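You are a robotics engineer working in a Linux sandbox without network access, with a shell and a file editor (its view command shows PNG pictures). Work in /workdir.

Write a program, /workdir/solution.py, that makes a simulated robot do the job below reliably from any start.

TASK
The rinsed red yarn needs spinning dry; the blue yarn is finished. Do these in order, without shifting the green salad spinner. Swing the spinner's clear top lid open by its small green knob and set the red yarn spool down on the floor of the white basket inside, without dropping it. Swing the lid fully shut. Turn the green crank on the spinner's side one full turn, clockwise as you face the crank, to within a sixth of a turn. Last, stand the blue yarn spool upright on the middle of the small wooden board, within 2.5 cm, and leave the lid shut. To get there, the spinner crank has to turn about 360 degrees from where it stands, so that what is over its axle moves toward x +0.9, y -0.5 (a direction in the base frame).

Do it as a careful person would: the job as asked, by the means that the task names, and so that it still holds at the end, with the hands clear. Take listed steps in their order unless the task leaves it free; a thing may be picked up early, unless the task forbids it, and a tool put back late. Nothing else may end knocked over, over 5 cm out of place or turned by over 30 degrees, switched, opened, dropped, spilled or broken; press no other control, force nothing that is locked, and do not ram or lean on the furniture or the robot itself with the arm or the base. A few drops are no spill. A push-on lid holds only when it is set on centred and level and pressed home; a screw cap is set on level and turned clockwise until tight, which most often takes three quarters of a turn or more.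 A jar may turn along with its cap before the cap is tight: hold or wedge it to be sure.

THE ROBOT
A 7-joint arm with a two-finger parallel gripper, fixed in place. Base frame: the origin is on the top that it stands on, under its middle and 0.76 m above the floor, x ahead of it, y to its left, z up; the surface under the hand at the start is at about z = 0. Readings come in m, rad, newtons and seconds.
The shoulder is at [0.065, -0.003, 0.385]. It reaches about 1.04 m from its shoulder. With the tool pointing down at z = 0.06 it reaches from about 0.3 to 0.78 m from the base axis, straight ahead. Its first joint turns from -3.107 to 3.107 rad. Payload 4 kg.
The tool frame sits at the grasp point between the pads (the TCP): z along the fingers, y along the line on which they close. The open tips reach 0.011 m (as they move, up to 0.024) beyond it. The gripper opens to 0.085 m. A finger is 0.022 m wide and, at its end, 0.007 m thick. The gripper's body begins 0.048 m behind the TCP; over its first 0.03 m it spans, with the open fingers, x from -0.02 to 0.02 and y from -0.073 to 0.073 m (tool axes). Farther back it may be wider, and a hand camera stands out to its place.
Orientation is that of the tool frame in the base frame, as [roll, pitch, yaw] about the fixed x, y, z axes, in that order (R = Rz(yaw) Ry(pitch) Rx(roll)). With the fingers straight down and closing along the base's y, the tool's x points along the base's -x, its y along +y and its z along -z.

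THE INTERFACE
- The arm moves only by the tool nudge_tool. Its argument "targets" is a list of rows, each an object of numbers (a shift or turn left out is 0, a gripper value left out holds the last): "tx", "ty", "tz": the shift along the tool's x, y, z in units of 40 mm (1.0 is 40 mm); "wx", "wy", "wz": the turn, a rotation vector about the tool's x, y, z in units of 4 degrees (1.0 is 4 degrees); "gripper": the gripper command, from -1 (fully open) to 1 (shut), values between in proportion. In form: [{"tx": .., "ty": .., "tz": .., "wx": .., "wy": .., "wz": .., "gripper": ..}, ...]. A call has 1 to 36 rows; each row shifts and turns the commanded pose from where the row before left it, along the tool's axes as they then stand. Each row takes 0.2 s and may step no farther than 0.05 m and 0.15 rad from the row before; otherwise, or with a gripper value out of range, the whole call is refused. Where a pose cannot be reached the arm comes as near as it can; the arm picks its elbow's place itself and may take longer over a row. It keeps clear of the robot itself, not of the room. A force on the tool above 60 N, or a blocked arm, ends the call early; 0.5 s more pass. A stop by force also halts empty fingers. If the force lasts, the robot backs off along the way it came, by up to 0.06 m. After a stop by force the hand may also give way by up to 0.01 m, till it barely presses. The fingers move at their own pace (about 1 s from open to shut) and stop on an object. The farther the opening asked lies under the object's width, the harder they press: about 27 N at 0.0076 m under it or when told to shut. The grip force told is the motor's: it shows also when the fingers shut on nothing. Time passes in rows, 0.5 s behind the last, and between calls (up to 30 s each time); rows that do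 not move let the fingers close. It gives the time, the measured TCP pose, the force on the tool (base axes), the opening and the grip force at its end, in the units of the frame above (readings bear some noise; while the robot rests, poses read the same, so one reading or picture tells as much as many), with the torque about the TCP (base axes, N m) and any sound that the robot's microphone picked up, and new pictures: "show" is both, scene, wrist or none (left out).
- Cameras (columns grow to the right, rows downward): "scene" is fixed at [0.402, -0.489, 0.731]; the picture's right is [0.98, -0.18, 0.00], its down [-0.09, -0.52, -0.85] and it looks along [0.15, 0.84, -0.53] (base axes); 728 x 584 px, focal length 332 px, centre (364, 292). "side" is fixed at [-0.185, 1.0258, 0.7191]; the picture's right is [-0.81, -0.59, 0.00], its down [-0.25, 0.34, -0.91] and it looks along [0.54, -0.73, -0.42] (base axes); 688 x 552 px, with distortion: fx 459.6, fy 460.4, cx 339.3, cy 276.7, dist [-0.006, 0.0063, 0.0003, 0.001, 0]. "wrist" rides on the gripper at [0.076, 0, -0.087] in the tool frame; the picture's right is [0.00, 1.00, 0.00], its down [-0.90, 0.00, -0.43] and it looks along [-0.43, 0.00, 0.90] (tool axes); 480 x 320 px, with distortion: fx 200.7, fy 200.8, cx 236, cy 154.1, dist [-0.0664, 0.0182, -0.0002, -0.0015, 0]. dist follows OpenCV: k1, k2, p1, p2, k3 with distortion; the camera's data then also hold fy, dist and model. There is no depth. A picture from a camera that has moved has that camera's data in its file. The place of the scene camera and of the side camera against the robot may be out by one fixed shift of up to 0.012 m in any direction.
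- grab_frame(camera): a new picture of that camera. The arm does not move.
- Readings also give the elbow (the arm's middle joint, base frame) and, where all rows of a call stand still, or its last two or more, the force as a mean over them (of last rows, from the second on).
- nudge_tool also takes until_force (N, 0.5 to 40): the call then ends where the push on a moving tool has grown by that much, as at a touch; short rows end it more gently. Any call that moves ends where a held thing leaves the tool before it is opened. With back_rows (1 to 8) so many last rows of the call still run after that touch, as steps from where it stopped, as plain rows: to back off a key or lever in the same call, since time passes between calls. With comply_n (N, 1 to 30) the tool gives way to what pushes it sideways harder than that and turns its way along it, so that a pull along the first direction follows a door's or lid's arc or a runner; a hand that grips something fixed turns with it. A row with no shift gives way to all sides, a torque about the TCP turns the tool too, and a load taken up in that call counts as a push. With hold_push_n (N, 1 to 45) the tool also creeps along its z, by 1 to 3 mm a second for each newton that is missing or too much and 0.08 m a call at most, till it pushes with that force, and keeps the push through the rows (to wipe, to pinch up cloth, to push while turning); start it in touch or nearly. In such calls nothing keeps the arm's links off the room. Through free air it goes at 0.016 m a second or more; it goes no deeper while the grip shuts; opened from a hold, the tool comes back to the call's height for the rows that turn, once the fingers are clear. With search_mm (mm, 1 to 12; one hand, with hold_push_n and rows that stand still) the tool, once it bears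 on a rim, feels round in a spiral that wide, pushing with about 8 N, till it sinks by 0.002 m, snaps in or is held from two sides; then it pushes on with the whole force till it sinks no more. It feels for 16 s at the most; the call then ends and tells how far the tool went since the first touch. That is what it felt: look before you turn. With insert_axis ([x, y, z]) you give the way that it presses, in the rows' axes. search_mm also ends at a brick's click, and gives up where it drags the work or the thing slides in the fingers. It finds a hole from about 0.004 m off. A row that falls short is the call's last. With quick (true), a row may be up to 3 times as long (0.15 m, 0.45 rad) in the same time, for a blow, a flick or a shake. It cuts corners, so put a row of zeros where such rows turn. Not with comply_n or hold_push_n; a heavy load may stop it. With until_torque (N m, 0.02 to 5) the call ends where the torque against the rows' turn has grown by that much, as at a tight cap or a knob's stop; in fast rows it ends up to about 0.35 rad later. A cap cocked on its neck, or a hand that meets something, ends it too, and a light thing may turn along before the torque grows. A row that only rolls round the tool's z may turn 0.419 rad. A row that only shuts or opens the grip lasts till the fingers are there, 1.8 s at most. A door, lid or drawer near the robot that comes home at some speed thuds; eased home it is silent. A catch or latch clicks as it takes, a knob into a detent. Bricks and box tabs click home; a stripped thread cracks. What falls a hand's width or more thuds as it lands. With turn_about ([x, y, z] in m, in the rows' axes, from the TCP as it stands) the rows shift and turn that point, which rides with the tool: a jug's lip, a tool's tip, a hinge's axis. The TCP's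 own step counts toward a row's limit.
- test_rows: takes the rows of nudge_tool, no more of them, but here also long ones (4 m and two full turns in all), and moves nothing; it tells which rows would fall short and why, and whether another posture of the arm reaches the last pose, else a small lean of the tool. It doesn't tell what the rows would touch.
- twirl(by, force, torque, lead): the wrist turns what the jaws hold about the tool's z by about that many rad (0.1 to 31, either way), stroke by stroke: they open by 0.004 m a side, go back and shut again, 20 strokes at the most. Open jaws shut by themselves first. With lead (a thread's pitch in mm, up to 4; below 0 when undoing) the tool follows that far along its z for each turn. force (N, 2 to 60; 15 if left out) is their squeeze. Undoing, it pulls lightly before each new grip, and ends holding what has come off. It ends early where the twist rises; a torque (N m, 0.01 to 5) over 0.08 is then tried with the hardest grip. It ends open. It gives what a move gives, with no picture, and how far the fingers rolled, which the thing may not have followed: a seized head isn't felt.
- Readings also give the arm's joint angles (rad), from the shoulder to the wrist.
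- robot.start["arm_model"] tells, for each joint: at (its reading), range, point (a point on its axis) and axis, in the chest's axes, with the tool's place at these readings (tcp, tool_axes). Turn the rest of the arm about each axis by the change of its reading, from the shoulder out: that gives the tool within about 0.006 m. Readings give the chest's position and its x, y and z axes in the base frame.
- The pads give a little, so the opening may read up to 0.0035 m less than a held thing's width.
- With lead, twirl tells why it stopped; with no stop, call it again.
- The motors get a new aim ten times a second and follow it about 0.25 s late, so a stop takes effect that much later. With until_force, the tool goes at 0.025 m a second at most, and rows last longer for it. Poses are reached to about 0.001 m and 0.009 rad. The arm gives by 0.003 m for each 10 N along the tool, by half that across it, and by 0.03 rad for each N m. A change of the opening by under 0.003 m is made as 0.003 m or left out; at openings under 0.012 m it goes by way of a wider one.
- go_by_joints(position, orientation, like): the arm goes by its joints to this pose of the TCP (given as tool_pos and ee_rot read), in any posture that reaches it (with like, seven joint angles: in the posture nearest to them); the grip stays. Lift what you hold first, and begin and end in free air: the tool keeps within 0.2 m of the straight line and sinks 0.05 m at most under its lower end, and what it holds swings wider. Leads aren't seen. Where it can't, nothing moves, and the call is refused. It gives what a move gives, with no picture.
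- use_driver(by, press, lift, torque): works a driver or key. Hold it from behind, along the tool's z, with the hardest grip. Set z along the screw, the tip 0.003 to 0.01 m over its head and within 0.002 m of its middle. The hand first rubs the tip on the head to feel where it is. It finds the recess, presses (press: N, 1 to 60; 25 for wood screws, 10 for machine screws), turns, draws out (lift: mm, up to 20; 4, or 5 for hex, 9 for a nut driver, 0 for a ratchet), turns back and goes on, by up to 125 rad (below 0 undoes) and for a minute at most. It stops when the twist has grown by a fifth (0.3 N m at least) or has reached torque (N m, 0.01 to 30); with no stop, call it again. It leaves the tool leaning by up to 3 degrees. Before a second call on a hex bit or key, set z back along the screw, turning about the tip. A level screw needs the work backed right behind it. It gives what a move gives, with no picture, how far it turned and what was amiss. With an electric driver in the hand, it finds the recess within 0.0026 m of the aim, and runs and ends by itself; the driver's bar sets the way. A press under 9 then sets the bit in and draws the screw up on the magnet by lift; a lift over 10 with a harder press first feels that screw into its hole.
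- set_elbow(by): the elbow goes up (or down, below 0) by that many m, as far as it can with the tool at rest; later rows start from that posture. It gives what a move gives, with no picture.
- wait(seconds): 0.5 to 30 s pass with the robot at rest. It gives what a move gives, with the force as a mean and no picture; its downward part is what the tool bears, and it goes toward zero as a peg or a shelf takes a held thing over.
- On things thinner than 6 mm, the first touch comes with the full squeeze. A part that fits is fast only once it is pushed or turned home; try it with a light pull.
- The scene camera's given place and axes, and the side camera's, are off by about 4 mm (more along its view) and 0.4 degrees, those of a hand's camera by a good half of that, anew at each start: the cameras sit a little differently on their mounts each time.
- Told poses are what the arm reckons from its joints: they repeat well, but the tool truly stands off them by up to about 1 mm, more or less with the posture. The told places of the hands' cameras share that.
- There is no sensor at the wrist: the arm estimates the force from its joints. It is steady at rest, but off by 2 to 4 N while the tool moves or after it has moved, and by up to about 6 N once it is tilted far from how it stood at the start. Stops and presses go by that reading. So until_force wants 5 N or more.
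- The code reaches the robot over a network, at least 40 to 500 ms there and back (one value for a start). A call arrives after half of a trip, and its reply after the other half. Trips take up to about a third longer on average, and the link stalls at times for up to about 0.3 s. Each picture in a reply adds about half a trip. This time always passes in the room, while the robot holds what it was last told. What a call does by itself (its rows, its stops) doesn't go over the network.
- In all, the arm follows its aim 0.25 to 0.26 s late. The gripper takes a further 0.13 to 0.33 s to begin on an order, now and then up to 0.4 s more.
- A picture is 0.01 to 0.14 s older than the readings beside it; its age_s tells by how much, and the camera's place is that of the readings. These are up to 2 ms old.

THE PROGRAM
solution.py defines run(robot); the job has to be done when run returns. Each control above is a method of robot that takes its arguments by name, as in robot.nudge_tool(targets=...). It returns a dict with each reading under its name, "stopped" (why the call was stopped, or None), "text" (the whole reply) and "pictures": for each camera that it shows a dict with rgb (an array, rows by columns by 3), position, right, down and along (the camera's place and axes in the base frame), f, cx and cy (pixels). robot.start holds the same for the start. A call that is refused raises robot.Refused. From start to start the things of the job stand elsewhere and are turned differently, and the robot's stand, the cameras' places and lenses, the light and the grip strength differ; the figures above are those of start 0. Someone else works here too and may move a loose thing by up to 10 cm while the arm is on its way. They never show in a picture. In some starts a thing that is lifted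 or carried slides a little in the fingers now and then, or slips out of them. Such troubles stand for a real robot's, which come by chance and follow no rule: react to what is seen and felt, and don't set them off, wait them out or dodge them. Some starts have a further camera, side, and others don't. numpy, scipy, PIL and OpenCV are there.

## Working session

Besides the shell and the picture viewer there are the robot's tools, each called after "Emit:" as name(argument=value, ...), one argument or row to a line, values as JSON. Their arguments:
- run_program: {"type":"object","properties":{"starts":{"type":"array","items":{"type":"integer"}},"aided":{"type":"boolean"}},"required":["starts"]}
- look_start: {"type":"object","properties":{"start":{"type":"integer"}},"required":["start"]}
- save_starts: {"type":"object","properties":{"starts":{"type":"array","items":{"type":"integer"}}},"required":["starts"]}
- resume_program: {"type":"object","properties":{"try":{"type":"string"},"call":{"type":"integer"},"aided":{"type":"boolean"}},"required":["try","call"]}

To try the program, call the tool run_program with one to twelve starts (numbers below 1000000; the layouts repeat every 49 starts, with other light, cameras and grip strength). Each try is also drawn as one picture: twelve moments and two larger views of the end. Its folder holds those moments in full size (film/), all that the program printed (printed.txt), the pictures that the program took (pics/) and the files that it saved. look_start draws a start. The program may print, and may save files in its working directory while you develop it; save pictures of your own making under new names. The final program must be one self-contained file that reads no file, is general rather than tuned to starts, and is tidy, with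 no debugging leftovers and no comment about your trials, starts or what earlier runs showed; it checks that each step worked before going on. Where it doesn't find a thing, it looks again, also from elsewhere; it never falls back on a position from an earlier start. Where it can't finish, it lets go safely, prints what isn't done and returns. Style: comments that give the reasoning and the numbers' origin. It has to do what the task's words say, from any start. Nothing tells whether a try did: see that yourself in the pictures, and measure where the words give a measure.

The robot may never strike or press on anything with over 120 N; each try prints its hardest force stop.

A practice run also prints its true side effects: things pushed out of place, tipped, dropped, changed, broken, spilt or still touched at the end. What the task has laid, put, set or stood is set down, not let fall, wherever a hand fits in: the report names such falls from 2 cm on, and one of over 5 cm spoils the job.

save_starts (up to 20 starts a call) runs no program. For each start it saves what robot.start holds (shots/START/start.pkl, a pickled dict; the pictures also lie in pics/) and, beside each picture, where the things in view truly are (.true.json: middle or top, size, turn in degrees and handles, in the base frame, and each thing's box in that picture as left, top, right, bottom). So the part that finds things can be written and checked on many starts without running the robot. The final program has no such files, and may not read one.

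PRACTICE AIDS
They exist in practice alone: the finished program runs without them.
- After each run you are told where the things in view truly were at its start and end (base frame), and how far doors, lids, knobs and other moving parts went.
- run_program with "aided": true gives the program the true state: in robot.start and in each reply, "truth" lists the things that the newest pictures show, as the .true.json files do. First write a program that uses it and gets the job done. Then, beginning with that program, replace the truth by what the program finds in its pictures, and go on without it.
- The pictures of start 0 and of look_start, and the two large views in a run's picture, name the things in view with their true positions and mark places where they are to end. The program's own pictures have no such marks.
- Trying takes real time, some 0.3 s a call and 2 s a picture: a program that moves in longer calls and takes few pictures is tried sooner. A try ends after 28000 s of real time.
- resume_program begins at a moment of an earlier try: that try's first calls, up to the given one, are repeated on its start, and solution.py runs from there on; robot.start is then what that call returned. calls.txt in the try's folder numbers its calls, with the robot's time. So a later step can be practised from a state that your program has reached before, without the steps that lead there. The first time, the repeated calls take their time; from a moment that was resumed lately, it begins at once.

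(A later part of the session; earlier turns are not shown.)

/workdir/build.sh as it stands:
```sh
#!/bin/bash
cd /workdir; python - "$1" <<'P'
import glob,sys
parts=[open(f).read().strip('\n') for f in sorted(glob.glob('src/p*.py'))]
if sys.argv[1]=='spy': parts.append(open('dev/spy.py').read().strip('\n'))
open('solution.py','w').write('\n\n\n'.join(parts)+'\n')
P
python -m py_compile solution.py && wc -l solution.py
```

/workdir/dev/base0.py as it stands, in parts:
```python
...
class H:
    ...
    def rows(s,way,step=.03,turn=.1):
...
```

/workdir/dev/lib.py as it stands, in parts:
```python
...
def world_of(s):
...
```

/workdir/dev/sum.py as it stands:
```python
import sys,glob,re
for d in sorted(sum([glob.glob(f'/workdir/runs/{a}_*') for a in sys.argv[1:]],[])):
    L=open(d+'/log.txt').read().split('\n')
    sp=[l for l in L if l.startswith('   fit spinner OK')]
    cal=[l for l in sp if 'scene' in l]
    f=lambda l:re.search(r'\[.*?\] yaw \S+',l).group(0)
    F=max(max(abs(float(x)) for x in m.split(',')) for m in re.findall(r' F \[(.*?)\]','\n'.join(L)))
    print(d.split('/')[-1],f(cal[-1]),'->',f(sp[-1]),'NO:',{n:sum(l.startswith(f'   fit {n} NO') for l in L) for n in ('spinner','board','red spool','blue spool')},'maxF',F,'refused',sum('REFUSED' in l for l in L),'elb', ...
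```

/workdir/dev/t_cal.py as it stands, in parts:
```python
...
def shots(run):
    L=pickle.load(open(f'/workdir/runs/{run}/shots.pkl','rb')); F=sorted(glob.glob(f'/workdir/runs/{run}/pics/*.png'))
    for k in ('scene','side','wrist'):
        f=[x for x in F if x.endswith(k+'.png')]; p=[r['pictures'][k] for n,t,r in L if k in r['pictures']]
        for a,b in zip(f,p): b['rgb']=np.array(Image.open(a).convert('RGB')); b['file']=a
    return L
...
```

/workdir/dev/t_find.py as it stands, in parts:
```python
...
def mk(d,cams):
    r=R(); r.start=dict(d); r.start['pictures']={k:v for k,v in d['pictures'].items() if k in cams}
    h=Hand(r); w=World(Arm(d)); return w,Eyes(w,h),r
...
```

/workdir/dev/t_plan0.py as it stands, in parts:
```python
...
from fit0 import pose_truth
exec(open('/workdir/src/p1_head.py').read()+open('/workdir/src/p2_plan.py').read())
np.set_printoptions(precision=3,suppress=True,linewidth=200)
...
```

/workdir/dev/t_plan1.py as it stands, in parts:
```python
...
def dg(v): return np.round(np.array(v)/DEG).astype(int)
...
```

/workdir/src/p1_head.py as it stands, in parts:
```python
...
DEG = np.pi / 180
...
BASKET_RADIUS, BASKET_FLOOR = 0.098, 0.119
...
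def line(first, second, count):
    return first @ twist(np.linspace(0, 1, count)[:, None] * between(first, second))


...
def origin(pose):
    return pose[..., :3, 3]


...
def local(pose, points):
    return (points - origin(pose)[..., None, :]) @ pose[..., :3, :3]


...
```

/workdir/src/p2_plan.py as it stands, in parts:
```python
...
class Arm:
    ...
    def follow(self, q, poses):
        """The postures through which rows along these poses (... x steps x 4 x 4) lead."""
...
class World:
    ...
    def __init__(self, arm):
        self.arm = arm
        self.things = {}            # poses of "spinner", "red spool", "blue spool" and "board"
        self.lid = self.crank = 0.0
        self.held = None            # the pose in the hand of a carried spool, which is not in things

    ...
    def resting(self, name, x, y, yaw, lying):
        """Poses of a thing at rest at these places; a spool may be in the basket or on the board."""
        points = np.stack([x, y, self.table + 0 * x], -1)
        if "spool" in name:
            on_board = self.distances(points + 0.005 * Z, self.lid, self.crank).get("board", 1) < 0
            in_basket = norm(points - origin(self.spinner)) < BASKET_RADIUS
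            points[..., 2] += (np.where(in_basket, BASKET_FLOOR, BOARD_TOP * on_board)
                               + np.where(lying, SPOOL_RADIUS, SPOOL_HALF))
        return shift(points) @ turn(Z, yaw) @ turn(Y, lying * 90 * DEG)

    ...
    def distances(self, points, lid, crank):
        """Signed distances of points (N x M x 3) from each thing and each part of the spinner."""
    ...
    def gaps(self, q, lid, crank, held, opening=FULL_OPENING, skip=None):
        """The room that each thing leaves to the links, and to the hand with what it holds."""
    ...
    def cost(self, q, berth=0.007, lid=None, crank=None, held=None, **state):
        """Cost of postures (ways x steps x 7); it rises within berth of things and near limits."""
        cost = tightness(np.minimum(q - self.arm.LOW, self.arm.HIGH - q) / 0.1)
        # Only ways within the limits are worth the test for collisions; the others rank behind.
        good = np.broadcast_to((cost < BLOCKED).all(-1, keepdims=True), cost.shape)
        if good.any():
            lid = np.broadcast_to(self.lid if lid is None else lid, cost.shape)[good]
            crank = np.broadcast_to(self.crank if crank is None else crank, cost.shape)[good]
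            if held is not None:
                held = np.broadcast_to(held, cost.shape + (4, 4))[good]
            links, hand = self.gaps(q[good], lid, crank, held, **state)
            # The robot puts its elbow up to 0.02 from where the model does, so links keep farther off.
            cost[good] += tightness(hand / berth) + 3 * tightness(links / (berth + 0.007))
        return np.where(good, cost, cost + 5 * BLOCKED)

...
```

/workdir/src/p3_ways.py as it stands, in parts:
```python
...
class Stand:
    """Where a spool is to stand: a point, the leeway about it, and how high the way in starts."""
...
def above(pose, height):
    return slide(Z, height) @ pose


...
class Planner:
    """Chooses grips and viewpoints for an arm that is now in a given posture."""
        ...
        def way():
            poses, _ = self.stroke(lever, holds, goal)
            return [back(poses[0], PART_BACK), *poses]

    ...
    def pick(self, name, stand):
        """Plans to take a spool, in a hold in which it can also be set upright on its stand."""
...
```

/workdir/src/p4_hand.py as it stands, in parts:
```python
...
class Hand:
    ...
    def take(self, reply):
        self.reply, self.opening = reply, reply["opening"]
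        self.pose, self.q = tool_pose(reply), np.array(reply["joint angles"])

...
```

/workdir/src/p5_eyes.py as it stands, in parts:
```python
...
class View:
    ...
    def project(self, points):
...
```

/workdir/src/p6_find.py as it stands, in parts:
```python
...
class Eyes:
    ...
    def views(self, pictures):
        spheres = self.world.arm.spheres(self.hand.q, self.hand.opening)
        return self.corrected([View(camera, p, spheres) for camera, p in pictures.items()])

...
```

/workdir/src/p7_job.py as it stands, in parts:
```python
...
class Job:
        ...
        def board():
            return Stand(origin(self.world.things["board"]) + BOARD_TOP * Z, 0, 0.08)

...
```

```bash
cd /workdir/dev; cat > t_gap.py <<'E'
from t_plan1 import *
def show(w,q,**k):
    names=[n for n in list(w.distances(np.zeros((1,1,3)),0,0))+['plate','mast','column'] if n!=k.get('skip')]
    l,h=w.gaps(q,np.full(len(q),w.lid),np.full(len(q),w.crank),None,k.get('opening',.085),k.get('skip'))
    return 'links',{n:round(x*1000) for n,x in zip(names,l.min(0)) if x<.035},'hand',{n:round(x*1000) for n,x in zip(names,h.min(0)) if x<.012}
for s in map(int,sys.argv[1:]):
    d,w=world_of(s); w.lid=92*DEG; q0=np.array(d['joint angles'])
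    for i in range(3):
        p=Planner(w,q0).pick('red spool',Stand(origin(w.spinner)+BASKET_FLOOR*Z,.025,.15)); P=p.way()
        q=w.arm.follow(p.q,np.concatenate([line(*P,8),above(P[1],[.04,.08])]))
        print(s,dg(last[0][0][[0,3]]),'%.1f'%last[0][1],q[7],*show(w,q,skip='red spool'),flush=True)
E
python t_gap.py 32 4 16 23 27 8
```

```text
32 [-83  39] 5.8 [-0.05   1.625 -1.379  1.298  1.535  0.689  0.056] links {'lid': 22} hand {}
32 [-86  37] 6.8 [-0.036  1.633 -1.422  1.294  1.588  0.758  0.002] links {'lid': 16} hand {}
32 [-80  37] 7.5 [-0.024  1.573 -1.308  1.303  1.521  0.664 -0.031] links {'lid': 15, 'knob': 26} hand {}
4 [-64  34] 3.4 [-0.336  1.53  -1.087  0.669  0.565  1.085  1.305] links {} hand {'bowl': 10}
4 [-55  32] 3.6 [-0.313  1.48  -0.927  0.718  0.445  1.008  1.275] links {'lid': 32} hand {'bowl': 8}
4 [-59  34] 3.1 [-0.331  1.497 -1.001  0.695  0.478  1.05   1.308] links {} hand {'bowl': 9}
16 [86 30] 3.9 [ 0.804  1.567  1.462  0.984 -1.433  0.97  -0.152] links {'lid': 26} hand {}
16 [75 31] 3.0 [ 0.802  1.493  1.268  0.989 -1.197  0.831 -0.265] links {'bowl': 34, 'lid': 26} hand {}
16 [70 32] 3.1 [ 0.792  1.469  1.195  0.977 -1.089  0.792 -0.338] links {'bowl': 34, 'lid': 23} hand {}
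23 [-71 -12] 3.1 [-0.558  1.29  -1.096  1.517  1.375  0.972  2.442] links {'lid': 33} hand {}
23 [-73  -9] 3.0 [-0.557  1.37  -1.164  1.293  1.145  1.133 -2.417] links {'lid': 34} hand {}
23 [-67  12] 3.1 [-0.58   1.273 -1.039  1.476  1.202  0.884 -0.082] links {'lid': 33} hand {}
27 [-68  25] 2.6 [-0.272  1.34  -1.057  1.427  1.061  0.694  0.374] links {'lid': 33} hand {}
27 [-70  24] 2.5 [-0.263  1.345 -1.083  1.419  1.107  0.74   0.316] links {'lid': 30} hand {}
27 [-74  23] 2.2 [-0.276  1.403 -1.167  1.373  1.135  0.836  0.429] links {'lid': 31} hand {}
8 [45 30] 3.4 [ 0.308  0.868  0.75   0.906 -0.751  1.037  0.411] links {'table': 30} hand {}
8 [-41  31] 3.6 [-0.192  0.877 -0.66   0.88   0.675  0.996 -0.36 ] links {'table': 30} hand {}
8 [-40  30] 3.2 [-0.259  0.91  -0.655  0.801  0.403  1.025  0.195] links {'table': 30} hand {}
```

```bash
cd /workdir; python - <<'E'
p='src/p2_plan.py'; s=open(p).read()
s=s.replace("# the pose in the hand of a carried spool, which is not in things","# a carried spool is not among them: this is its pose in the hand")
s=s.replace("Poses of a thing at rest at these places; a spool may be in the basket or on the board.","Poses of a thing at rest at these places; a spool may be in the basket or on a board.")
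s=s.replace("# The robot puts its elbow up to 0.02 from where the model does, so links keep farther off.","# The real elbow may be 0.02 from the model's, so the links keep farther off.")
open(p,'w').write(s)
E
awk 'length>100{print FILENAME": "FNR": "$0}' src/*.py; ./build.sh spy; for i in $(seq 0 35); do [ -f shots/$i/pics/000_side.png ] || echo -n "no side $i; "; done; ls shots/3 shots/3/pics
```

```text
src/p2_plan.py: 147:         self.held = None            # a carried spool is not among them: this is its pose in the hand
1399 solution.py
shots/3:
pics
start.pkl

shots/3/pics:
000_scene.json
000_scene.png
000_scene.true.json
000_side.json
000_side.png
000_side.true.json
000_wrist.json
000_wrist.png
000_wrist.true.json
```

Emit:
run_program(
  starts=[32,6,16,27,9,11],
)

```text
start 32: the program ran to its end; ended at 424 s after 214 calls; force stops 0; side effects: none; picture: runs/017_start32/film.png
truly, at the start (base frame, m): spinner lid middle [0.317, 0.216, 0.246], turned to -0.0 degrees (shut 0.0, open 95.0); yarn spool middle [0.63, 0.452, 0.045], turned 90.0 degrees; spinner basket top [0.316, 0.213, 0.119], turned 163.0 degrees; spinner crank middle [0.149, 0.265, 0.045], turned to -0.0 degrees (shut 0.0, open 360.0); yarn spool middle [0.675, 0.047, 0.045], turned 61.0 degrees; breakfast board middle [0.72, 0.297, 0.006], turned -132.0 degrees
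truly, at the end (base frame, m): spinner lid middle [0.316, 0.215, 0.246], turned to -0.0 degrees (shut 0.0, open 95.0); yarn spool middle [0.297, 0.227, 0.164], turned 159.0 degrees; spinner crank middle [0.151, 0.272, 0.045], turned to 358.7 degrees (shut 0.0, open 360.0); yarn spool middle [0.718, 0.294, 0.057], turned 150.0 degrees; breakfast board middle [0.72, 0.297, 0.006], turned -132.0 degrees; spinner basket middle [0.315, 0.212, 0.146], turned to 2152.3 degrees (shut 0.0, open 360.0); salad spinner middle [0.312, 0.211, 0.125], turned 160.0 degrees
truly, parts that move: spinner lid turns from 0 (shut) to 95 (open) degrees: -0 at the start, -0 to 91.7 on the way, -0 at the end; spinner crank turns from 0 (shut) to 360 (open) degrees: -0 at the start, -0.1 to 358.7 on the way, 358.7 at the end; spinner basket turns from 0 (shut) to 360 (open) degrees: -0 at the start, -0.6 to 2152.3 on the way, 2152.3 at the end; spinner basket turns from 0 (shut) to 360 (open) degrees: -0 at the start, -0.6 to -0 on the way, -0.6 at the end; spinner basket turns from 0 (shut) to 360 (open) degrees: -0.6 at the start, -0.6 to -0.6 on the way, -0.6 at the end; spinner basket turns from 0 (shut) to 360 (open) degrees: 304.6 at the start, 304.4 to 304.6 on the way, 304.4 at the end; spinner basket turns from 0 (shut) to 360 (open) degrees: 652.1 at the start, 652.1 to 1525.3 on the way, 1525.3 at the end; spinner basket turns from 0 (shut) to 360 (open) degrees: 1883.7 at the start, 1883.7 to 1885.8 on the way, 1885.8 at the end
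All done.

start 6: the program ran to its end; ended at 785 s after 363 calls; force stops 0; side effects: none; picture: runs/017_start6/film.png
truly, at the start (base frame, m): spinner lid middle [0.615, 0.221, 0.546], turned to -0.0 degrees (shut 0.0, open 95.0); yarn spool middle [0.659, 0.02, 0.345], turned 114.0 degrees; spinner crank middle [0.789, 0.234, 0.345], turned to -0.0 degrees (shut 0.0, open 360.0); yarn spool middle [0.374, -0.01, 0.345], turned -178.0 degrees; breakfast board middle [0.851, -0.227, 0.306], turned -9.0 degrees; spinner basket middle [0.615, 0.224, 0.446], turned to -0.0 degrees (shut 0.0, open 360.0); salad spinner middle [0.617, 0.227, 0.425], turned 3.0 degrees
truly, at the end (base frame, m): spinner lid middle [0.614, 0.218, 0.546], turned to -0.0 degrees (shut 0.0, open 95.0); yarn spool middle [0.625, 0.222, 0.464], turned 69.0 degrees; spinner basket top [0.614, 0.221, 0.419], turned -13.0 degrees; spinner crank middle [0.787, 0.235, 0.345], turned to 357.3 degrees (shut 0.0, open 360.0); yarn spool middle [0.848, -0.23, 0.357], turned 96.0 degrees; breakfast board middle [0.851, -0.227, 0.306], turned -9.0 degrees
truly, parts that move: spinner lid turns from 0 (shut) to 95 (open) degrees: -0 at the start, -0 to 91.9 on the way, -0 at the end; spinner crank turns from 0 (shut) to 360 (open) degrees: -0 at the start, -0.1 to 357.3 on the way, 357.3 at the end; spinner basket turns from 0 (shut) to 360 (open) degrees: -0 at the start, -0.4 to 2143.9 on the way, 2143.6 at the end; spinner basket turns from 0 (shut) to 360 (open) degrees: -0 at the start, -0 to -0 on the way, 0 at the end; spinner basket turns from 0 (shut) to 360 (open) degrees: 0 at the start, 0 to 0 on the way, 0 at the end; spinner basket turns from 0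 (shut) to 360 (open) degrees: 592.9 at the start, 592.8 to 1814.5 on the way, 1814.5 at the end; spinner basket turns from 0 (shut) to 360 (open) degrees: 805.7 at the start, 805.7 to 806.8 on the way, 806.8 at the end; spinner basket turns from 0 (shut) to 360 (open) degrees: 968.1 at the start, 968.1 to 2143.6 on the way, 2143.6 at the end
Trying to set the red spool into the basket: there is no free way for the arm.
All done.

start 16: the program ran to its end; ended at 843 s after 429 calls; force stops 0; side effects: none; picture: runs/017_start16/film.png
truly, at the start (base frame, m): spinner lid middle [0.53, 0.163, 0.246], turned to -0.0 degrees (shut 0.0, open 95.0); yarn spool middle [0.815, 0.195, 0.045], turned 60.0 degrees; spinner basket top [0.528, 0.161, 0.119], turned 131.0 degrees; spinner crank middle [0.412, 0.292, 0.045], turned to -0.0 degrees (shut 0.0, open 360.0); yarn spool middle [0.794, -0.131, 0.045], turned 60.0 degrees; breakfast board middle [0.891, 0.035, 0.006], turned 42.0 degrees
truly, at the end (base frame, m): spinner lid middle [0.53, 0.162, 0.246], turned to -0.0 degrees (shut 0.0, open 95.0); yarn spool middle [0.521, 0.146, 0.164], turned -55.0 degrees; spinner basket top [0.527, 0.16, 0.119], turned 92.0 degrees; spinner crank middle [0.41, 0.289, 0.045], turned to 353.6 degrees (shut 0.0, open 360.0); yarn spool middle [0.886, 0.036, 0.057], turned 116.0 degrees; breakfast board middle [0.891, 0.035, 0.006], turned 42.0 degrees
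truly, parts that move: spinner lid turns from 0 (shut) to 95 (open) degrees: -0 at the start, -0 to 92.6 on the way, -0 at the end; spinner crank turns from 0 (shut) to 360 (open) degrees: -0 at the start, -1 to 353.6 on the way, 353.6 at the end; spinner basket turns from 0 (shut) to 360 (open) degrees: -0 at the start, -0 to 1755.5 on the way, 1749.9 at the end; spinner basket turns from 0 (shut) to 360 (open) degrees: -0 at the start, -0 to -0 on the way, -0 at the end; spinner basket turns from 0 (shut) to 360 (open) degrees: -0 at the start, -0 to -0 on the way, -0 at the end; spinner basket turns from 0 (shut) to 360 (open) degrees: -0 at the start, -6.2 to -0 on the way, -6.2 at the end; spinner basket turns from 0 (shut) to 360 (open) degrees: 350.8 at the start, 350.8 to 352.9 on the way, 352.9 at the end; spinner basket turns from 0 (shut) to 360 (open) degrees: 664.1 at the start, 664.1 to 1017.2 on the way, 1017.2 at the end
Trying to stand the blue spool on the board: the blue spool is nowhere to be seen.
Trying to stand the blue spool on the board: the blue spool is nowhere to be seen.
Trying to stand the blue spool on the board: the blue spool is nowhere to be seen.
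Trying to stand the blue spool on the board: the blue spool is nowhere to be seen.
Trying to stand the blue spool on the board: the blue spool is nowhere to be seen.
Not done: stand the blue spool on the board.

start 27: the program ran to its end; ended at 384 s after 181 calls; force stops 0; side effects: none; picture: runs/017_start27/film.png
truly, at the start (base frame, m): spinner lid middle [0.409, 0.154, 0.246], turned to -0.0 degrees (shut 0.0, open 95.0); yarn spool middle [0.638, 0.253, 0.045], turned 126.0 degrees; spinner basket top [0.406, 0.154, 0.119], turned 95.0 degrees; spinner crank middle [0.391, 0.328, 0.045], turned to -0.0 degrees (shut 0.0, open 360.0); yarn spool middle [0.715, -0.126, 0.045], turned -18.0 degrees; breakfast board middle [0.8, 0.174, 0.006], turned 124.0 degrees; spinner basket middle [0.406, 0.154, 0.146], turned to -0.0 degrees (shut 0.0, open 360.0)
truly, at the end (base frame, m): spinner lid middle [0.412, 0.155, 0.246], turned to -0.0 degrees (shut 0.0, open 95.0); yarn spool middle [0.4, 0.161, 0.164], turned -156.0 degrees; spinner basket top [0.409, 0.155, 0.119], turned 107.0 degrees; spinner crank middle [0.397, 0.329, 0.045], turned to 362.1 degrees (shut 0.0, open 360.0); yarn spool middle [0.802, 0.173, 0.057], turned 43.0 degrees; breakfast board middle [0.8, 0.174, 0.006], turned 124.0 degrees; spinner basket middle [0.409, 0.155, 0.146], turned to 2172.4 degrees (shut 0.0, open 360.0); salad spinner middle [0.406, 0.157, 0.125], turned 94.0 degrees
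truly, parts that move: spinner lid turns from 0 (shut) to 95 (open) degrees: -0 at the start, -0 to 91.5 on the way, -0 at the end; spinner crank turns from 0 (shut) to 360 (open) degrees: -0 at the start, -0 to 362.3 on the way, 362.1 at the end; spinner basket turns from 0 (shut) to 360 (open) degrees: -0 at the start, -0 to -0 on the way, 0 at the end; spinner basket turns from 0 (shut) to 360 (open) degrees: 0 at the start, 0 to 3.2 on the way, 3.2 at the end; spinner basket turns from 0 (shut) to 360 (open) degrees: 339.6 at the start, 339.6 to 1426.4 on the way, 1426.4 at the end; spinner basket turns from 0 (shut) to 360 (open) degrees: 341.2 at the start, 341.2 to 342.1 on the way, 342.1 at the end; spinner basket turns from 0 (shut) to 360 (open) degrees: 707.8 at the start, 707.6 to 707.8 on the way, 707.6 at the end; spinner basket turns from 0 (shut) to 360 (open) degrees: 1059.9 at the start, 1059.9 to 1060.1 on the way, 1060.1 at the end
All done.

start 9: the program ran to its end; ended at 373 s after 197 calls; force stops 0; side effects: none; picture: runs/017_start9/film.png
truly, at the start (base frame, m): spinner lid middle [0.437, 0.186, 0.246], turned to -0.0 degrees (shut 0.0, open 95.0); yarn spool middle [0.792, 0.129, 0.045], turned -168.0 degrees; spinner basket top [0.438, 0.188, 0.119], turned -38.0 degrees; spinner crank middle [0.575, 0.08, 0.045], turned to -0.0 degrees (shut 0.0, open 360.0); yarn spool middle [0.594, -0.195, 0.045], turned 173.0 degrees; breakfast board middle [0.824, -0.1, 0.006], turned 6.0 degrees
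truly, at the end (base frame, m): spinner lid middle [0.437, 0.185, 0.246], turned to -0.0 degrees (shut 0.0, open 95.0); yarn spool middle [0.437, 0.186, 0.164], turned -83.0 degrees; spinner crank middle [0.573, 0.077, 0.045], turned to 360.2 degrees (shut 0.0, open 360.0); yarn spool middle [0.825, -0.099, 0.057], turned 75.0 degrees; breakfast board middle [0.824, -0.1, 0.006], turned 6.0 degrees
truly, parts that move: spinner lid turns from 0 (shut) to 95 (open) degrees: -0 at the start, -0 to 91.4 on the way, -0 at the end; spinner crank turns from 0 (shut) to 360 (open) degrees: -0 at the start, -0.1 to 360.2 on the way, 360.2 at the end; spinner basket turns from 0 (shut) to 360 (open) degrees: -0 at the start, -0.5 to 2161.1 on the way, 2161.1 at the end; spinner basket turns from 0 (shut) to 360 (open) degrees: -0 at the start, -0 to -0 on the way, -0 at the end; spinner basket turns from 0 (shut) to 360 (open) degrees: -0 at the start, -0.5 to -0 on the way, -0.5 at the end; spinner basket turns from 0 (shut) to 360 (open) degrees: -0.5 at the start, -0.5 to -0.4 on the way, -0.4 at the end; spinner basket turns from 0 (shut) to 360 (open) degrees: 702.6 at the start, 698.4 to 1062.2 on the way, 1062.2 at the end; spinner basket turns from 0 (shut) to 360 (open) degrees: 1426.8 at the start, 1426.8 to 1427.3 on the way, 1427.3 at the end
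All done.

start 11: the program ran to its end; ended at 365 s after 192 calls; force stops 0; side effects: none; picture: runs/017_start11/film.png
truly, at the start (base frame, m): spinner lid middle [0.44, 0.081, 0.246], turned to -0.0 degrees (shut 0.0, open 95.0); yarn spool middle [0.504, 0.34, 0.045], turned -156.0 degrees; spinner basket top [0.441, 0.083, 0.119], turned -29.0 degrees; spinner crank middle [0.593, -0.002, 0.045], turned to -0.0 degrees (shut 0.0, open 360.0); yarn spool middle [0.805, 0.11, 0.045], turned -25.0 degrees; breakfast board middle [0.695, 0.531, 0.006], turned 106.0 degrees
truly, at the end (base frame, m): spinner lid middle [0.441, 0.084, 0.246], turned to -0.0 degrees (shut 0.0, open 95.0); yarn spool middle [0.442, 0.09, 0.164], turned 4.0 degrees; spinner crank middle [0.597, 0.005, 0.045], turned to 353.5 degrees (shut 0.0, open 360.0); yarn spool middle [0.693, 0.533, 0.057], turned 55.0 degrees; breakfast board middle [0.695, 0.531, 0.006], turned 106.0 degrees
truly, parts that move: spinner lid turns from 0 (shut) to 95 (open) degrees: -0 at the start, -0 to 93.1 on the way, -0 at the end; spinner crank turns from 0 (shut) to 360 (open) degrees: -0 at the start, -0.1 to 353.5 on the way, 353.5 at the end; spinner basket turns from 0 (shut) to 360 (open) degrees: -0 at the start, -0 to -0 on the way, 0 at the end; spinner basket turns from 0 (shut) to 360 (open) degrees: -0 at the start, -0 to 2120.8 on the way, 2120.8 at the end; spinner basket turns from 0 (shut) to 360 (open) degrees: -0 at the start, -0 to -0 on the way, 0 at the end; spinner basket turns from 0 (shut) to 360 (open) degrees: 0 at the start, -0.5 to 0 on the way, -0.5 at the end; spinner basket turns from 0 (shut) to 360 (open) degrees: 333.1 at the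 start, 333.1 to 333.7 on the way, 333.7 at the end; spinner basket turns from 0 (shut) to 360 (open) degrees: 1034.2 at the start, 1034.2 to 1034.2 on the way, 1034.2 at the end
All done.
```

```bash
cd /workdir; python dev/sum.py 017; grep -n "stand_blue" runs/017_start16/log.txt | head -3 | cut -c1-80; awk '/stand_blue/{f=1} f' runs/017_start16/log.txt | grep -v "fit spinner" | head -60 | cut -c1-200
```

```text
017_start11 [ 0.4405  0.0837 -0.0002] yaw -29.3 -> [ 0.4413  0.0864 -0.0002] yaw -29.7 NO: {'spinner': 0, 'board': 0, 'red spool': 3, 'blue spool': 0} maxF 8.9 refused 2 elb 0.010 lookouts 0 cpu 47.3
017_start16 [ 0.5274  0.1598 -0.0008] yaw 131.6 -> [ 0.5276  0.1589 -0.0008] yaw 131.1 NO: {'spinner': 0, 'board': 31, 'red spool': 3, 'blue spool': 154} maxF 7.0 refused 0 elb 0.015 lookouts 38 cpu 270.
017_start27 [ 0.408   0.1535 -0.0005] yaw 95.1 -> [ 0.4106  0.154  -0.0005] yaw 94.5 NO: {'spinner': 0, 'board': 0, 'red spool': 0, 'blue spool': 0} maxF 13.2 refused 0 elb 0.014 lookouts 0 cpu 43.9
017_start32 [ 0.3174  0.213  -0.001 ] yaw 163.0 -> [ 0.3174  0.2125 -0.001 ] yaw 159.6 NO: {'spinner': 1, 'board': 0, 'red spool': 0, 'blue spool': 3} maxF 7.4 refused 0 elb 0.017 lookouts 0 cpu 58.4
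017_start6 [0.6136 0.2224 0.2999] yaw 3.2 -> [0.6125 0.2195 0.2999] yaw 3.7 NO: {'spinner': 0, 'board': 0, 'red spool': 3, 'blue spool': 0} maxF 10.3 refused 1 elb 0.008 lookouts 0 cpu 146.
017_start9 [ 0.4385  0.1871 -0.0007] yaw -38.1 -> [ 0.4385  0.1864 -0.0007] yaw -39.0 NO: {'spinner': 0, 'board': 0, 'red spool': 3, 'blue spool': 0} maxF 4.6 refused 0 elb 0.014 lookouts 0 cpu 52.0
237:194 stand_blue/standing/inspect/close_by/viewpoints/travel go_by 0 t 414.9 [
238:195 stand_blue/standing/inspect/close_by/viewpoints/travel go_by 0 t 417.0 [
239:196 stand_blue/standing/inspect/close_by/viewpoints/travel go_by 0 t 419.3 [
194 stand_blue/standing/inspect/close_by/viewpoints/travel go_by 0 t 414.9 [0.3159, 0.4293, 0.1508] F [-0.2, 0.9, -2.7] op 0.0364 0.0 q [1.119, 1.016, -0.585, 1.688, 1.314, 1.358, -0.11] elb 0.008  
195 stand_blue/standing/inspect/close_by/viewpoints/travel go_by 0 t 417.0 [0.2956, 0.394, 0.1298] F [-0.3, 1.7, -2.2] op 0.0364 0.0 q [0.827, 0.977, -0.672, 1.581, 0.867, 1.19, -0.424] elb 0.008  
196 stand_blue/standing/inspect/close_by/viewpoints/travel go_by 0 t 419.3 [0.3053, 0.4557, 0.1736] F [-0.3, 1.0, -2.6] op 0.0364 0.1 q [0.597, 0.897, -0.642, 1.477, 0.333, 0.963, -0.682] elb 0.004  
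197 stand_blue/standing/inspect/close_by/viewpoints/travel go_by 0 t 421.4 [0.4208, 0.5285, 0.2875] F [-1.8, 0.0, -2.5] op 0.0364 0.2 q [0.333, 0.846, -0.684, 1.368, -0.138, 0.766, -0.99] elb 0.000  
198 stand_blue/standing/inspect/close_by/viewpoints/travel go_by 0 t 423.8 [0.62, 0.5008, 0.4502] F [-2.6, -0.5, -2.7] op 0.0364 0.0 q [0.08, 0.784, -0.709, 1.264, -0.623, 0.557, -1.288] elb 0.001  
199 stand_blue/standing/inspect/close_by/viewpoints/travel go_by 0 t 426.2 [0.7533, 0.2145, 0.3168] F [-1.3, 0.0, -2.3] op 0.0364 0.1 q [-0.093, 0.812, -0.354, 1.215, -0.414, 0.707, -1.239] elb 0.000 
200 stand_blue/standing/inspect/close_by/viewpoints/travel go_by 0 t 428.0 [0.7333, -0.1348, 0.2408] F [-1.0, 0.0, -1.8] op 0.0364 0.0 q [-0.267, 0.838, -0.002, 1.169, -0.199, 0.855, -1.194] elb 0.001
   fit board NO 3 [ 0.8912  0.0253 -0.0008] yaw -49.5 tilt 0 d 0.5  bo 108/200 
   fit board OK 3 [ 0.8882  0.0331 -0.0008] yaw 132.8 tilt 0 d 5.2  bo 127/201 
   fit blue spool NO 3 [ 0.7941 -0.1313  0.0442] yaw -168.3 tilt 0 d 6.9  to 50/94 fo 19/29 ya 25/72 
   fit blue spool NO 3 [ 0.7939 -0.1315  0.0442] yaw 116.1 tilt 0 d 5.5  to 49/94 fo 15/25 ya 23/72 
   fit blue spool NO 3 [ 0.794  -0.1314  0.0442] yaw 116.8 tilt 0 d 6.5  to 50/94 fo 19/29 ya 25/72 
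204 stand_blue/standing/inspect/close_by/viewpoints/travel go_by 0 t 435.5 [0.7498, -0.0647, 0.2102] F [-0.5, 1.0, -1.8] op 0.0364 0.1 q [-0.044, 1.007, -0.063, 0.88, 0.243, 1.145, -0.737] elb 0.001  
205 stand_blue/standing/inspect/close_by/viewpoints/travel go_by 0 t 437.6 [0.7727, -0.015, 0.2258] F [1.4, 3.2, -2.6] op 0.0364 0.0 q [0.183, 1.176, -0.115, 0.593, 0.677, 1.433, -0.283] elb 0.001  
   fit board NO 3 [ 0.8906  0.0356 -0.0008] yaw 131.5 tilt 0 d 3.5  bo 95/174 
   fit board NO 3 [ 0.8909  0.025  -0.0008] yaw 130.7 tilt 0 d 1.4  bo 85/179 
   fit board NO 3 [ 0.8909  0.025  -0.0008] yaw -49.3 tilt 0 d 1.7  bo 85/179 
   fit blue spool NO 3 [ 0.7938 -0.1322  0.0442] yaw -168.3 tilt 0 d 7.8  to 59/89 fo 22/32 ya 31/78 
   fit blue spool NO 3 [ 0.7939 -0.1323  0.0442] yaw -15.6 tilt 0 d 5.3  to 59/89 fo 18/26 ya 31/78 
   fit blue spool NO 3 [ 0.7938 -0.1323  0.0442] yaw -93.8 tilt 0 d 4.7  to 59/89 fo 19/29 ya 31/78 
209 stand_blue/standing/inspect/lookouts/travel go_by 0 t 445.7 [0.6765, -0.0204, 0.5225] F [0.4, 1.0, -2.5] op 0.0364 0.1 q [0.091, 0.585, -0.061, 0.752, 0.34, 1.562, -0.141] elb 0.001  
210 stand_blue/standing/inspect/lookouts/travel go_by 0 t 448.0 [0.4653, 0.0018, 0.7353] F [-1.3, 1.0, -3.9] op 0.0364 0.1 q [-0.049, 0.0, -0.054, 0.901, 0.003, 1.7, -0.003] elb 0.001  
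   fit board OK 3 [ 0.891   0.0252 -0.0008] yaw 130.6 tilt 0 d 8.3  bo 119/175 
   fit blue spool OK 3 [ 0.7983 -0.129   0.0442] yaw -168.3 tilt 0 d 2.6  to 36/60 fo 7/17 ya 35/56 
214 stand_blue/standing/inspect/close_by/viewpoints/travel go_by 0 t 451.3 [0.6622, -0.0616, 0.5125] F [-1.8, 0.3, -0.5] op 0.0364 0.0 q [-0.262, 0.449, -0.044, 1.031, -0.25, 1.309, 0.099] elb 0.001  
215 stand_blue/standing/inspect/close_by/viewpoints/travel go_by 0 t 453.2 [0.7168, -0.1819, 0.2244] F [-0.9, -0.1, -2.1] op 0.0364 0.0 q [-0.487, 0.895, -0.063, 1.171, -0.475, 0.901, 0.178] elb 0.005
   fit board NO 3 [ 0.8913  0.0253 -0.0008] yaw 130.4 tilt 0 d 0.4  bo 115/213 
   fit board OK 3 [ 0.8892  0.0332 -0.0008] yaw 132.1 tilt 0 d 4.3  bo 145/213 
   fit blue spool OK 3 [ 0.795  -0.1298  0.0442] yaw -168.3 tilt 0 d 3.4  to 64/91 fo 6/22 ya 45/73 
219 stand_blue/pick nudge 1 t 456.2 [0.7167, -0.1816, 0.2246] F [-0.8, 0.1, -1.9] op 0.0852 0.0 q [-0.485, 0.894, -0.061, 1.173, -0.473, 0.901, 0.178] elb 0.000  
220 stand_blue/pick/approach/travel go_by 0 t 459.8 [0.7289, -0.1411, 0.1699] F [-0.9, 0.7, -1.1] op 0.0852 0.0 q [-0.202, 0.969, 0.058, 1.1, -0.117, 0.881, -0.466] elb 0.003  
221 stand_blue/pick/approach/travel go_by 0 t 462.5 [0.7715, -0.0961, 0.164] F [-0.1, 1.8, -1.8] op 0.0852 0.0 q [0.072, 1.045, 0.145, 1.023, 0.291, 0.864, -1.145] elb 0.002  
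   fit board OK 3 [ 0.8888  0.0342 -0.0008] yaw 131.8 tilt 0 d 1.1  bo 108/181 
   fit blue spool OK 3 [ 0.7937 -0.1312  0.0442] yaw -168.3 tilt 0 d 1.8  to 82/113 fo 5/15 ya 20/50 
225 stand_blue/pick nudge 11 t 468.3 [0.7927, -0.13, 0.0724] F [-0.3, 2.0, -1.2] op 0.0852 0.0 q [0.01, 1.234, 0.148, 0.904, 0.272, 0.78, -1.127] elb 0.000  
226 stand_blue/pick nudge 1 t 470.2 [0.793, -0.1295, 0.0727] F [-0.2, 1.1, -1.0] op 0.0592 25.7 q [0.012, 1.234, 0.15, 0.902, 0.272, 0.78, -1.127] elb 0.000  
227 stand_blue/pick nudge 7 t 472.1 [0.7941, -0.1301, 0.1527] F [0.5, 1.6, -2.9] op 0.0592 25.8 q [0.012, 1.121, 0.145, 0.885, 0.262, 0.906, -1.077] elb 0.003  
228 stand_blue/put/approach/travel go_by 0 t 476.4 [0.8872, 0.0345, 0.1642] F [-0.9, 0.3, -2.4] op 0.0592 25.8 q [0.044, 1.243, -0.019, 0.562, 0.052, 0.925, -0.073] elb 0.001  
   fit blue spool OK 3 [0.8899 0.0326 0.1405] yaw 179.7 tilt 3 d 5.4  to 38/48 fo 14/16 ya 30/42 
   fit board OK 3 [ 0.8902  0.0337 -0.0008] yaw 131.9 tilt 0 d 1.5  bo 114/187 
232 stand_blue/put nudge 7 t 480.5 [0.8872, 0.0348, 0.1056] F [0.2, 0.0, -2.5] op 0.0592 25.6 q [0.026, 1.278, -0.038, 0.695, 0.04, 0.714, -0.054] elb 0.001  
233 stand_blue/put nudge 19 t 484.2 [0.8877, 0.0349, 0.0849] F [-0.5, 0.7, -1.9] op 0.0592 25.0 q [0.031, 1.307, -0.031, 0.695, 0.042, 0.681, -0.065] elb 0.000 stopped in row 16: the force on the tool
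234 stand_blue/put nudge 9 t 486.3 [0.8872, 0.0356, 0.085] F [-1.3, 0.7, -1.3] op 0.0592 25.4 q [0.035, 1.312, -0.028, 0.682, 0.04, 0.698, -0.068] elb 0.000 stopped in row 8: the force on the tool cha
235 stand_blue/put/release nudge 1 t 487.9 [0.8864, 0.0351, 0.0851] F [-1.1, 0.4, -1.8] op 0.0848 0.0 q [0.03, 1.314, -0.033, 0.675, 0.037, 0.709, -0.061] elb 0.000  
236 stand_blue/put nudge 7 t 490.1 [0.8438, 0.0323, 0.1748] F [-1.1, 0.2, -2.2] op 0.0848 0.0 q [0.023, 1.063, -0.037, 0.953, 0.04, 0.681, -0.068] elb 0.001  
237 stand_blue/standing/inspect/close_by/viewpoints/travel go_by 0 t 492.2 [0.8111, -0.0258, 0.2433] F [-1.2, -0.7, -1.9] op 0.0848 0.1 q [-0.211, 0.995, -0.073, 0.895, -0.374, 0.963, -0.056] elb 0.00
   fit board NO 3 [ 0.8929  0.0359 -0.0008] yaw 132.1 tilt 0 d 3.4  bo 111/191 
   fit board NO 3 [ 0.8929  0.0359 -0.0008] yaw -47.9 tilt 0 d 8.6  bo 111/191 
   fit board NO 3 [ 0.8929  0.0359 -0.0008] yaw 132.1 tilt 0 d 8.6  bo 111/191 
   fit blue spool NO 3 [0.8856 0.0348 0.0562] yaw 179.8 tilt 0 d 5.3  to 36/77 fo 0/0 ya 16/71 
   fit blue spool NO 3 [0.8851 0.0463 0.0412] yaw -55.8 tilt 90 d 17.0  to 6/25 fo 8/24 ya 19/98 
   fit blue spool NO 3 [0.8826 0.0465 0.0412] yaw 125.5 tilt 90 d 18.4  to 8/27 fo 5/25 ya 21/102 
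241 stand_blue/standing/inspect/close_by/viewpoints/travel go_by 0 t 500.1 [0.8022, 0.0549, 0.2145] F [-0.6, 0.3, -2.6] op 0.0848 0.0 q [0.108, 1.073, 0.038, 0.721, 0.028, 1.127, -0.007] elb 0.004  
242 stand_blue/standing/inspect/close_by/viewpoints/travel go_by 0 t 502.1 [0.8109, 0.1342, 0.2585] F [0.4, 1.5, -2.5] op 0.0848 0.0 q [0.419, 1.15, 0.122, 0.545, 0.459, 1.292, 0.021] elb 0.005  
   fit board OK 3 [ 0.8905  0.0333 -0.0008] yaw 132.0 tilt 0 d 0.5  bo 121/189 
   fit blue spool NO 3 [0.8873 0.0334 0.0562] yaw 179.8 tilt 0 d 3.6  to 49/81 fo 0/0 ya 25/74 
   fit blue spool NO 3 [0.8942 0.0311 0.0412] yaw -14.2 tilt 90 d 2.4  to 3/15 fo 8/34 ya 19/99 
   fit blue spool NO 3 [0.8941 0.0314 0.0412] yaw -12.2 tilt 90 d 2.1  to 3/18 fo 11/35 ya 16/97 
246 stand_blue/standing/inspect/lookouts/travel go_by 0 t 508.6 [0.6978, 0.0369, 0.5409] F [1.1, 1.4, -2.3] op 0.0848 0.2 q [0.201, 0.574, 0.038, 0.728, 0.244, 1.492, 0.009] elb 0.002  
247 stand_blue/standing/inspect/lookouts/travel go_by 0 t 511.0 [0.4655, 0.001, 0.7351] F [-0.7, 0.4, -1.7] op 0.0848 0.0 q [0.023, -0.003, 0.024, 0.906, -0.002, 1.698, 0.007] elb 0.001  
```

```bash
cd /workdir; grep "load_red\|fit red" runs/017_start6/log.txt | cut -c1-220 | tail -50; ls runs/017_start16/pics | head -5; cat dev/t_cal.py
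```

```text
   fit red spool OK 3 [0.6487 0.0153 0.3599] yaw 110.9 tilt 0 d 10.3  to 43/57 fo 14/24 ya 39/80 
   fit red spool OK 15 [0.6587 0.0205 0.3449] yaw 110.9 tilt 0 d 11.3  to 293/323 fo 81/83 ya 248/297 
   fit red spool OK 3 [0.6591 0.0201 0.3449] yaw 110.9 tilt 0 d 0.6  to 61/61 fo 12/12 ya 42/44 
   fit red spool OK 3 [0.6591 0.0204 0.3449] yaw 110.9 tilt 0 d 0.4  to 43/43 fo 12/12 ya 45/45 
43 load_red/inspect/close_by/viewpoints/travel go_by 0 t 114.3 [0.6078, 0.4669, 0.6495] F [3.0, 1.1, -7.6] op 0.05 0.1 q [1.197, 1.065, 0.281, 0.696, 1.71, 1.595, -0.433] elb 0.001  
44 load_red/inspect/close_by/viewpoints/travel go_by 0 t 116.4 [0.6215, 0.5072, 0.5787] F [2.1, 0.9, -6.0] op 0.05 0.0 q [1.105, 1.087, -0.162, 0.648, 1.862, 1.611, -0.316] elb 0.003  
45 load_red/inspect/close_by/viewpoints/travel go_by 0 t 119.0 [0.5673, 0.4327, 0.4871] F [2.4, 1.7, -4.1] op 0.05 0.1 q [0.979, 0.764, -0.325, 1.019, 1.297, 1.545, 0.04] elb 0.002  
46 load_red/inspect/close_by/viewpoints/travel go_by 0 t 121.5 [0.3896, 0.3734, 0.4375] F [1.5, 0.7, -1.4] op 0.05 0.1 q [0.846, 0.45, -0.51, 1.379, 0.749, 1.485, 0.401] elb 0.003  
47 load_red/inspect/close_by/viewpoints/travel go_by 0 t 123.9 [0.315, 0.4001, 0.4348] F [1.7, 1.2, -0.1] op 0.05 0.0 q [0.63, 0.435, -0.593, 1.286, 0.237, 1.461, 0.503] elb 0.003  
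48 load_red/inspect/close_by/viewpoints/travel go_by 0 t 126.3 [0.2614, 0.4586, 0.5246] F [0.9, 3.5, 0.9] op 0.05 0.0 q [0.429, 0.415, -0.66, 1.187, -0.278, 1.447, 0.609] elb 0.001  
49 load_red/inspect/close_by/viewpoints/travel go_by 0 t 128.7 [0.2521, 0.493, 0.6887] F [1.8, 2.7, -0.2] op 0.05 0.0 q [0.201, 0.398, -0.764, 1.101, -0.782, 1.415, 0.709] elb 0.002  
50 load_red/inspect/close_by/viewpoints/travel go_by 0 t 131.1 [0.2744, 0.4548, 0.8888] F [0.7, 4.7, -2.5] op 0.05 0.1 q [-0.021, 0.386, -0.869, 1.007, -1.276, 1.391, 0.805] elb 0.005  
51 load_red/inspect/close_by/viewpoints/travel go_by 0 t 133.5 [0.3009, 0.3302, 1.0766] F [3.7, 5.4, -4.6] op 0.05 0.0 q [-0.234, 0.365, -0.944, 0.915, -1.791, 1.372, 0.909] elb 0.003  
52 load_red/inspect/close_by/viewpoints/travel go_by 0 t 136.3 [0.5617, 0.2474, 0.782] F [2.4, 3.9, -0.4] op 0.05 0.1 q [-0.38, 0.422, -0.463, 1.025, -1.236, 1.461, 1.377] elb 0.002  
53 load_red/inspect/close_by/viewpoints/travel go_by 0 t 139.6 [0.5951, -0.0931, 0.5023] F [0.9, 1.9, 0.2] op 0.05 0.0 q [-0.522, 0.485, 0.023, 1.126, -0.679, 1.553, 1.836] elb 0.002  
   fit red spool OK 3 [0.6593 0.0195 0.3449] yaw 110.9 tilt 0 d 1.0  to 73/73 fo 17/17 ya 59/61 
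57 load_red/pick nudge 1 t 143.7 [0.5951, -0.0941, 0.5022] F [1.2, 2.2, -0.5] op 0.0853 0.1 q [-0.524, 0.485, 0.024, 1.122, -0.681, 1.555, 1.838] elb 0.000  
58 load_red/pick/approach/travel go_by 0 t 147.3 [0.6355, -0.0162, 0.4623] F [0.6, 1.4, 0.7] op 0.0853 0.0 q [-0.353, 0.52, -0.206, 1.086, -0.297, 1.379, 1.203] elb 0.001  
   fit red spool OK 3 [0.659  0.0196 0.3449] yaw 110.9 tilt 0 d 0.2  to 110/110 fo 11/11 ya 45/45 
62 load_red/pick nudge 11 t 154.0 [0.6583, 0.0189, 0.3719] F [1.4, 1.6, 0.2] op 0.0853 0.0 q [-0.29, 0.599, -0.218, 1.244, -0.29, 1.131, 1.218] elb 0.001  
63 load_red/pick nudge 1 t 156.3 [0.6583, 0.0188, 0.3721] F [1.5, 1.4, 0.4] op 0.0583 44.0 q [-0.29, 0.599, -0.218, 1.246, -0.29, 1.129, 1.22] elb 0.000  
64 load_red/pick nudge 7 t 158.4 [0.6583, 0.0182, 0.4514] F [0.9, 3.0, -1.9] op 0.0583 44.2 q [-0.276, 0.562, -0.209, 1.049, -0.274, 1.344, 1.133] elb 0.001  
65 load_red/put/approach/travel go_by 0 t 162.0 [0.6983, -0.1071, 0.6009] F [0.4, 1.6, -2.9] op 0.0583 43.5 q [0.014, 0.599, 0.187, 0.51, 0.131, 1.6, 0.527] elb 0.004  
66 load_red/put/approach/travel go_by 0 t 164.2 [0.6245, 0.2273, 0.6409] F [1.1, 1.4, -1.6] op 0.0583 44.3 q [0.354, 0.565, 0.014, 0.384, -0.072, 1.768, 0.124] elb 0.004  
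   fit red spool OK 3 [0.6272 0.2286 0.6121] yaw -151.6 tilt 2 d 2.8  to 51/60 fo 10/19 ya 38/39 
70 load_red/put nudge 14 t 172.0 [0.6232, 0.2273, 0.5167] F [0.8, 2.4, 0.0] op 0.0583 44.3 q [0.354, 0.433, -0.002, 1.025, -0.054, 1.293, 0.155] elb 0.001  
71 load_red/put nudge 18 t 176.2 [0.6222, 0.2262, 0.4923] F [1.4, 0.9, -0.1] op 0.0583 44.5 q [0.354, 0.419, -0.003, 1.126, -0.049, 1.197, 0.15] elb 0.000 stopped in row 17: the force on the tool changed by as much as wa
72 load_red/put/release nudge 1 t 177.7 [0.6232, 0.2263, 0.4925] F [0.6, 0.9, -0.2] op 0.085 0.1 q [0.351, 0.429, -0.003, 1.108, -0.052, 1.215, 0.152] elb 0.000  
73 load_red/put nudge 7 t 179.8 [0.5888, 0.2081, 0.5846] F [2.0, 1.2, -1.6] op 0.085 0.1 q [0.34, 0.365, -0.003, 0.908, -0.054, 1.48, 0.147] elb 0.001  
   fit red spool NO 3 [0.6236 0.2259 0.4639] yaw -151.6 tilt 0 d 1.3  to 100/106 fo 0/10 ya 6/45 
   fit red spool NO 3 [0.6236 0.226  0.4639] yaw 165.6 tilt 0 d 9.7  to 101/106 fo 0/10 ya 5/45 
   fit red spool NO 3 [0.6236 0.226  0.4639] yaw -173.6 tilt 0 d 9.6  to 98/105 fo 0/9 ya 5/45 
77 load_red/check/inspect/close_by/viewpoints/travel go_by 0 t 189.6 [0.5549, 0.1462, 0.6443] F [1.0, 2.4, -0.3] op 0.085 0.1 q [0.024, 0.244, -0.091, 0.939, -0.307, 1.552, 1.499] elb 0.004  
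   fit red spool OK 3 [0.6239 0.2254 0.4639] yaw -151.6 tilt 0 d 1.6  to 85/85 fo 1/18 ya 27/66 
000_scene.json
000_scene.png
000_side.json
000_side.png
000_wrist.json
from t_find import *
import pickle
from PIL import Image
def shots(run):
    L=pickle.load(open(f'/workdir/runs/{run}/shots.pkl','rb')); F=sorted(glob.glob(f'/workdir/runs/{run}/pics/*.png'))
    for k in ('scene','side','wrist'):
        f=[x for x in F if x.endswith(k+'.png')]; p=[r['pictures'][k] for n,t,r in L if k in r['pictures']]
        for a,b in zip(f,p): b['rgb']=np.array(Image.open(a).convert('RGB')); b['file']=a
    return L
def groups(L,e,cams):
    G=[]
    for n,t,rep in L[1:]:
        (c,p),=rep['pictures'].items()
        if c=='scene': G.append([])
        if c in cams: e.hand.take(rep); G[-1]+=e.views(rep['pictures'])
    return G
U=np.r_[[1000]*3,[1/DEG]*3]
if __name__=='__main__':
  for s in map(int,sys.argv[1:]):
    L=shots(f'014_start{s}'); _,true=world_of(s)
    for cams in (['scene','wrist','side'],['scene','wrist']):
        w,e,r=mk(L[0][2],cams); G=groups(L,e,cams); V=G[0]; e.calibrate(V); out=[(between(true.spinner,w.spinner)*U)[[0,1,2,5]].round(1)]
        for g in G[1:]:
            V=V+g; t0=time.time()
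            t=e.fit('spinner',e.corrected(V),(w.spinner,0,w.crank),Eyes.UNKNOWN,list(e.errors)); ok=e.accept('spinner',t)
            out.append((between(true.spinner,t.pose)*U)[[0,1,2,5]].round(1))
        print(s,len(cams),'%.1fs'%(time.time()-t0),*out,fmt(t),(e.errors['wrist']*U).round(1),flush=True)
```

```bash
cd /workdir/dev; cat > crop.py <<'E'
from t_cal import *
run=sys.argv[1]; L=shots(run); P=np.array(eval(sys.argv[2])); w,e,r=mk(L[0][2],['scene','wrist','side']); rows=[]
for n in map(int,sys.argv[3:]):
    row=[]
    for m,t,rep in L:
        if n<m<=n+3:
            e.hand.take(rep); v=e.views(rep['pictures'])[0]; c=v.project(P[None])[0].astype(int); h=int(.1*v.picture['f']/local(v.pose,P[None])[0,2])
            def cut(im): return cv2.resize(np.pad(im,[(300,300),(300,300),(0,0)])[c[1]+300-h:c[1]+300+h,c[0]+300-h:c[0]+300+h],(240,240),interpolation=cv2.INTER_NEAREST)
            s=np.stack([v.strength['wood'],v.strength['red'],v.strength['blue']],-1)
            row+=[cut(v.picture['rgb']),cut((s*3).clip(0,255).astype(np.uint8))]
    rows.append(np.hstack(row))
Image.fromarray(np.vstack(rows)).save('/tmp/crop.png')
E
python crop.py 017_start16 "[.886,.036,.057]" 200 237 242 228
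```

```text
(no output)
```

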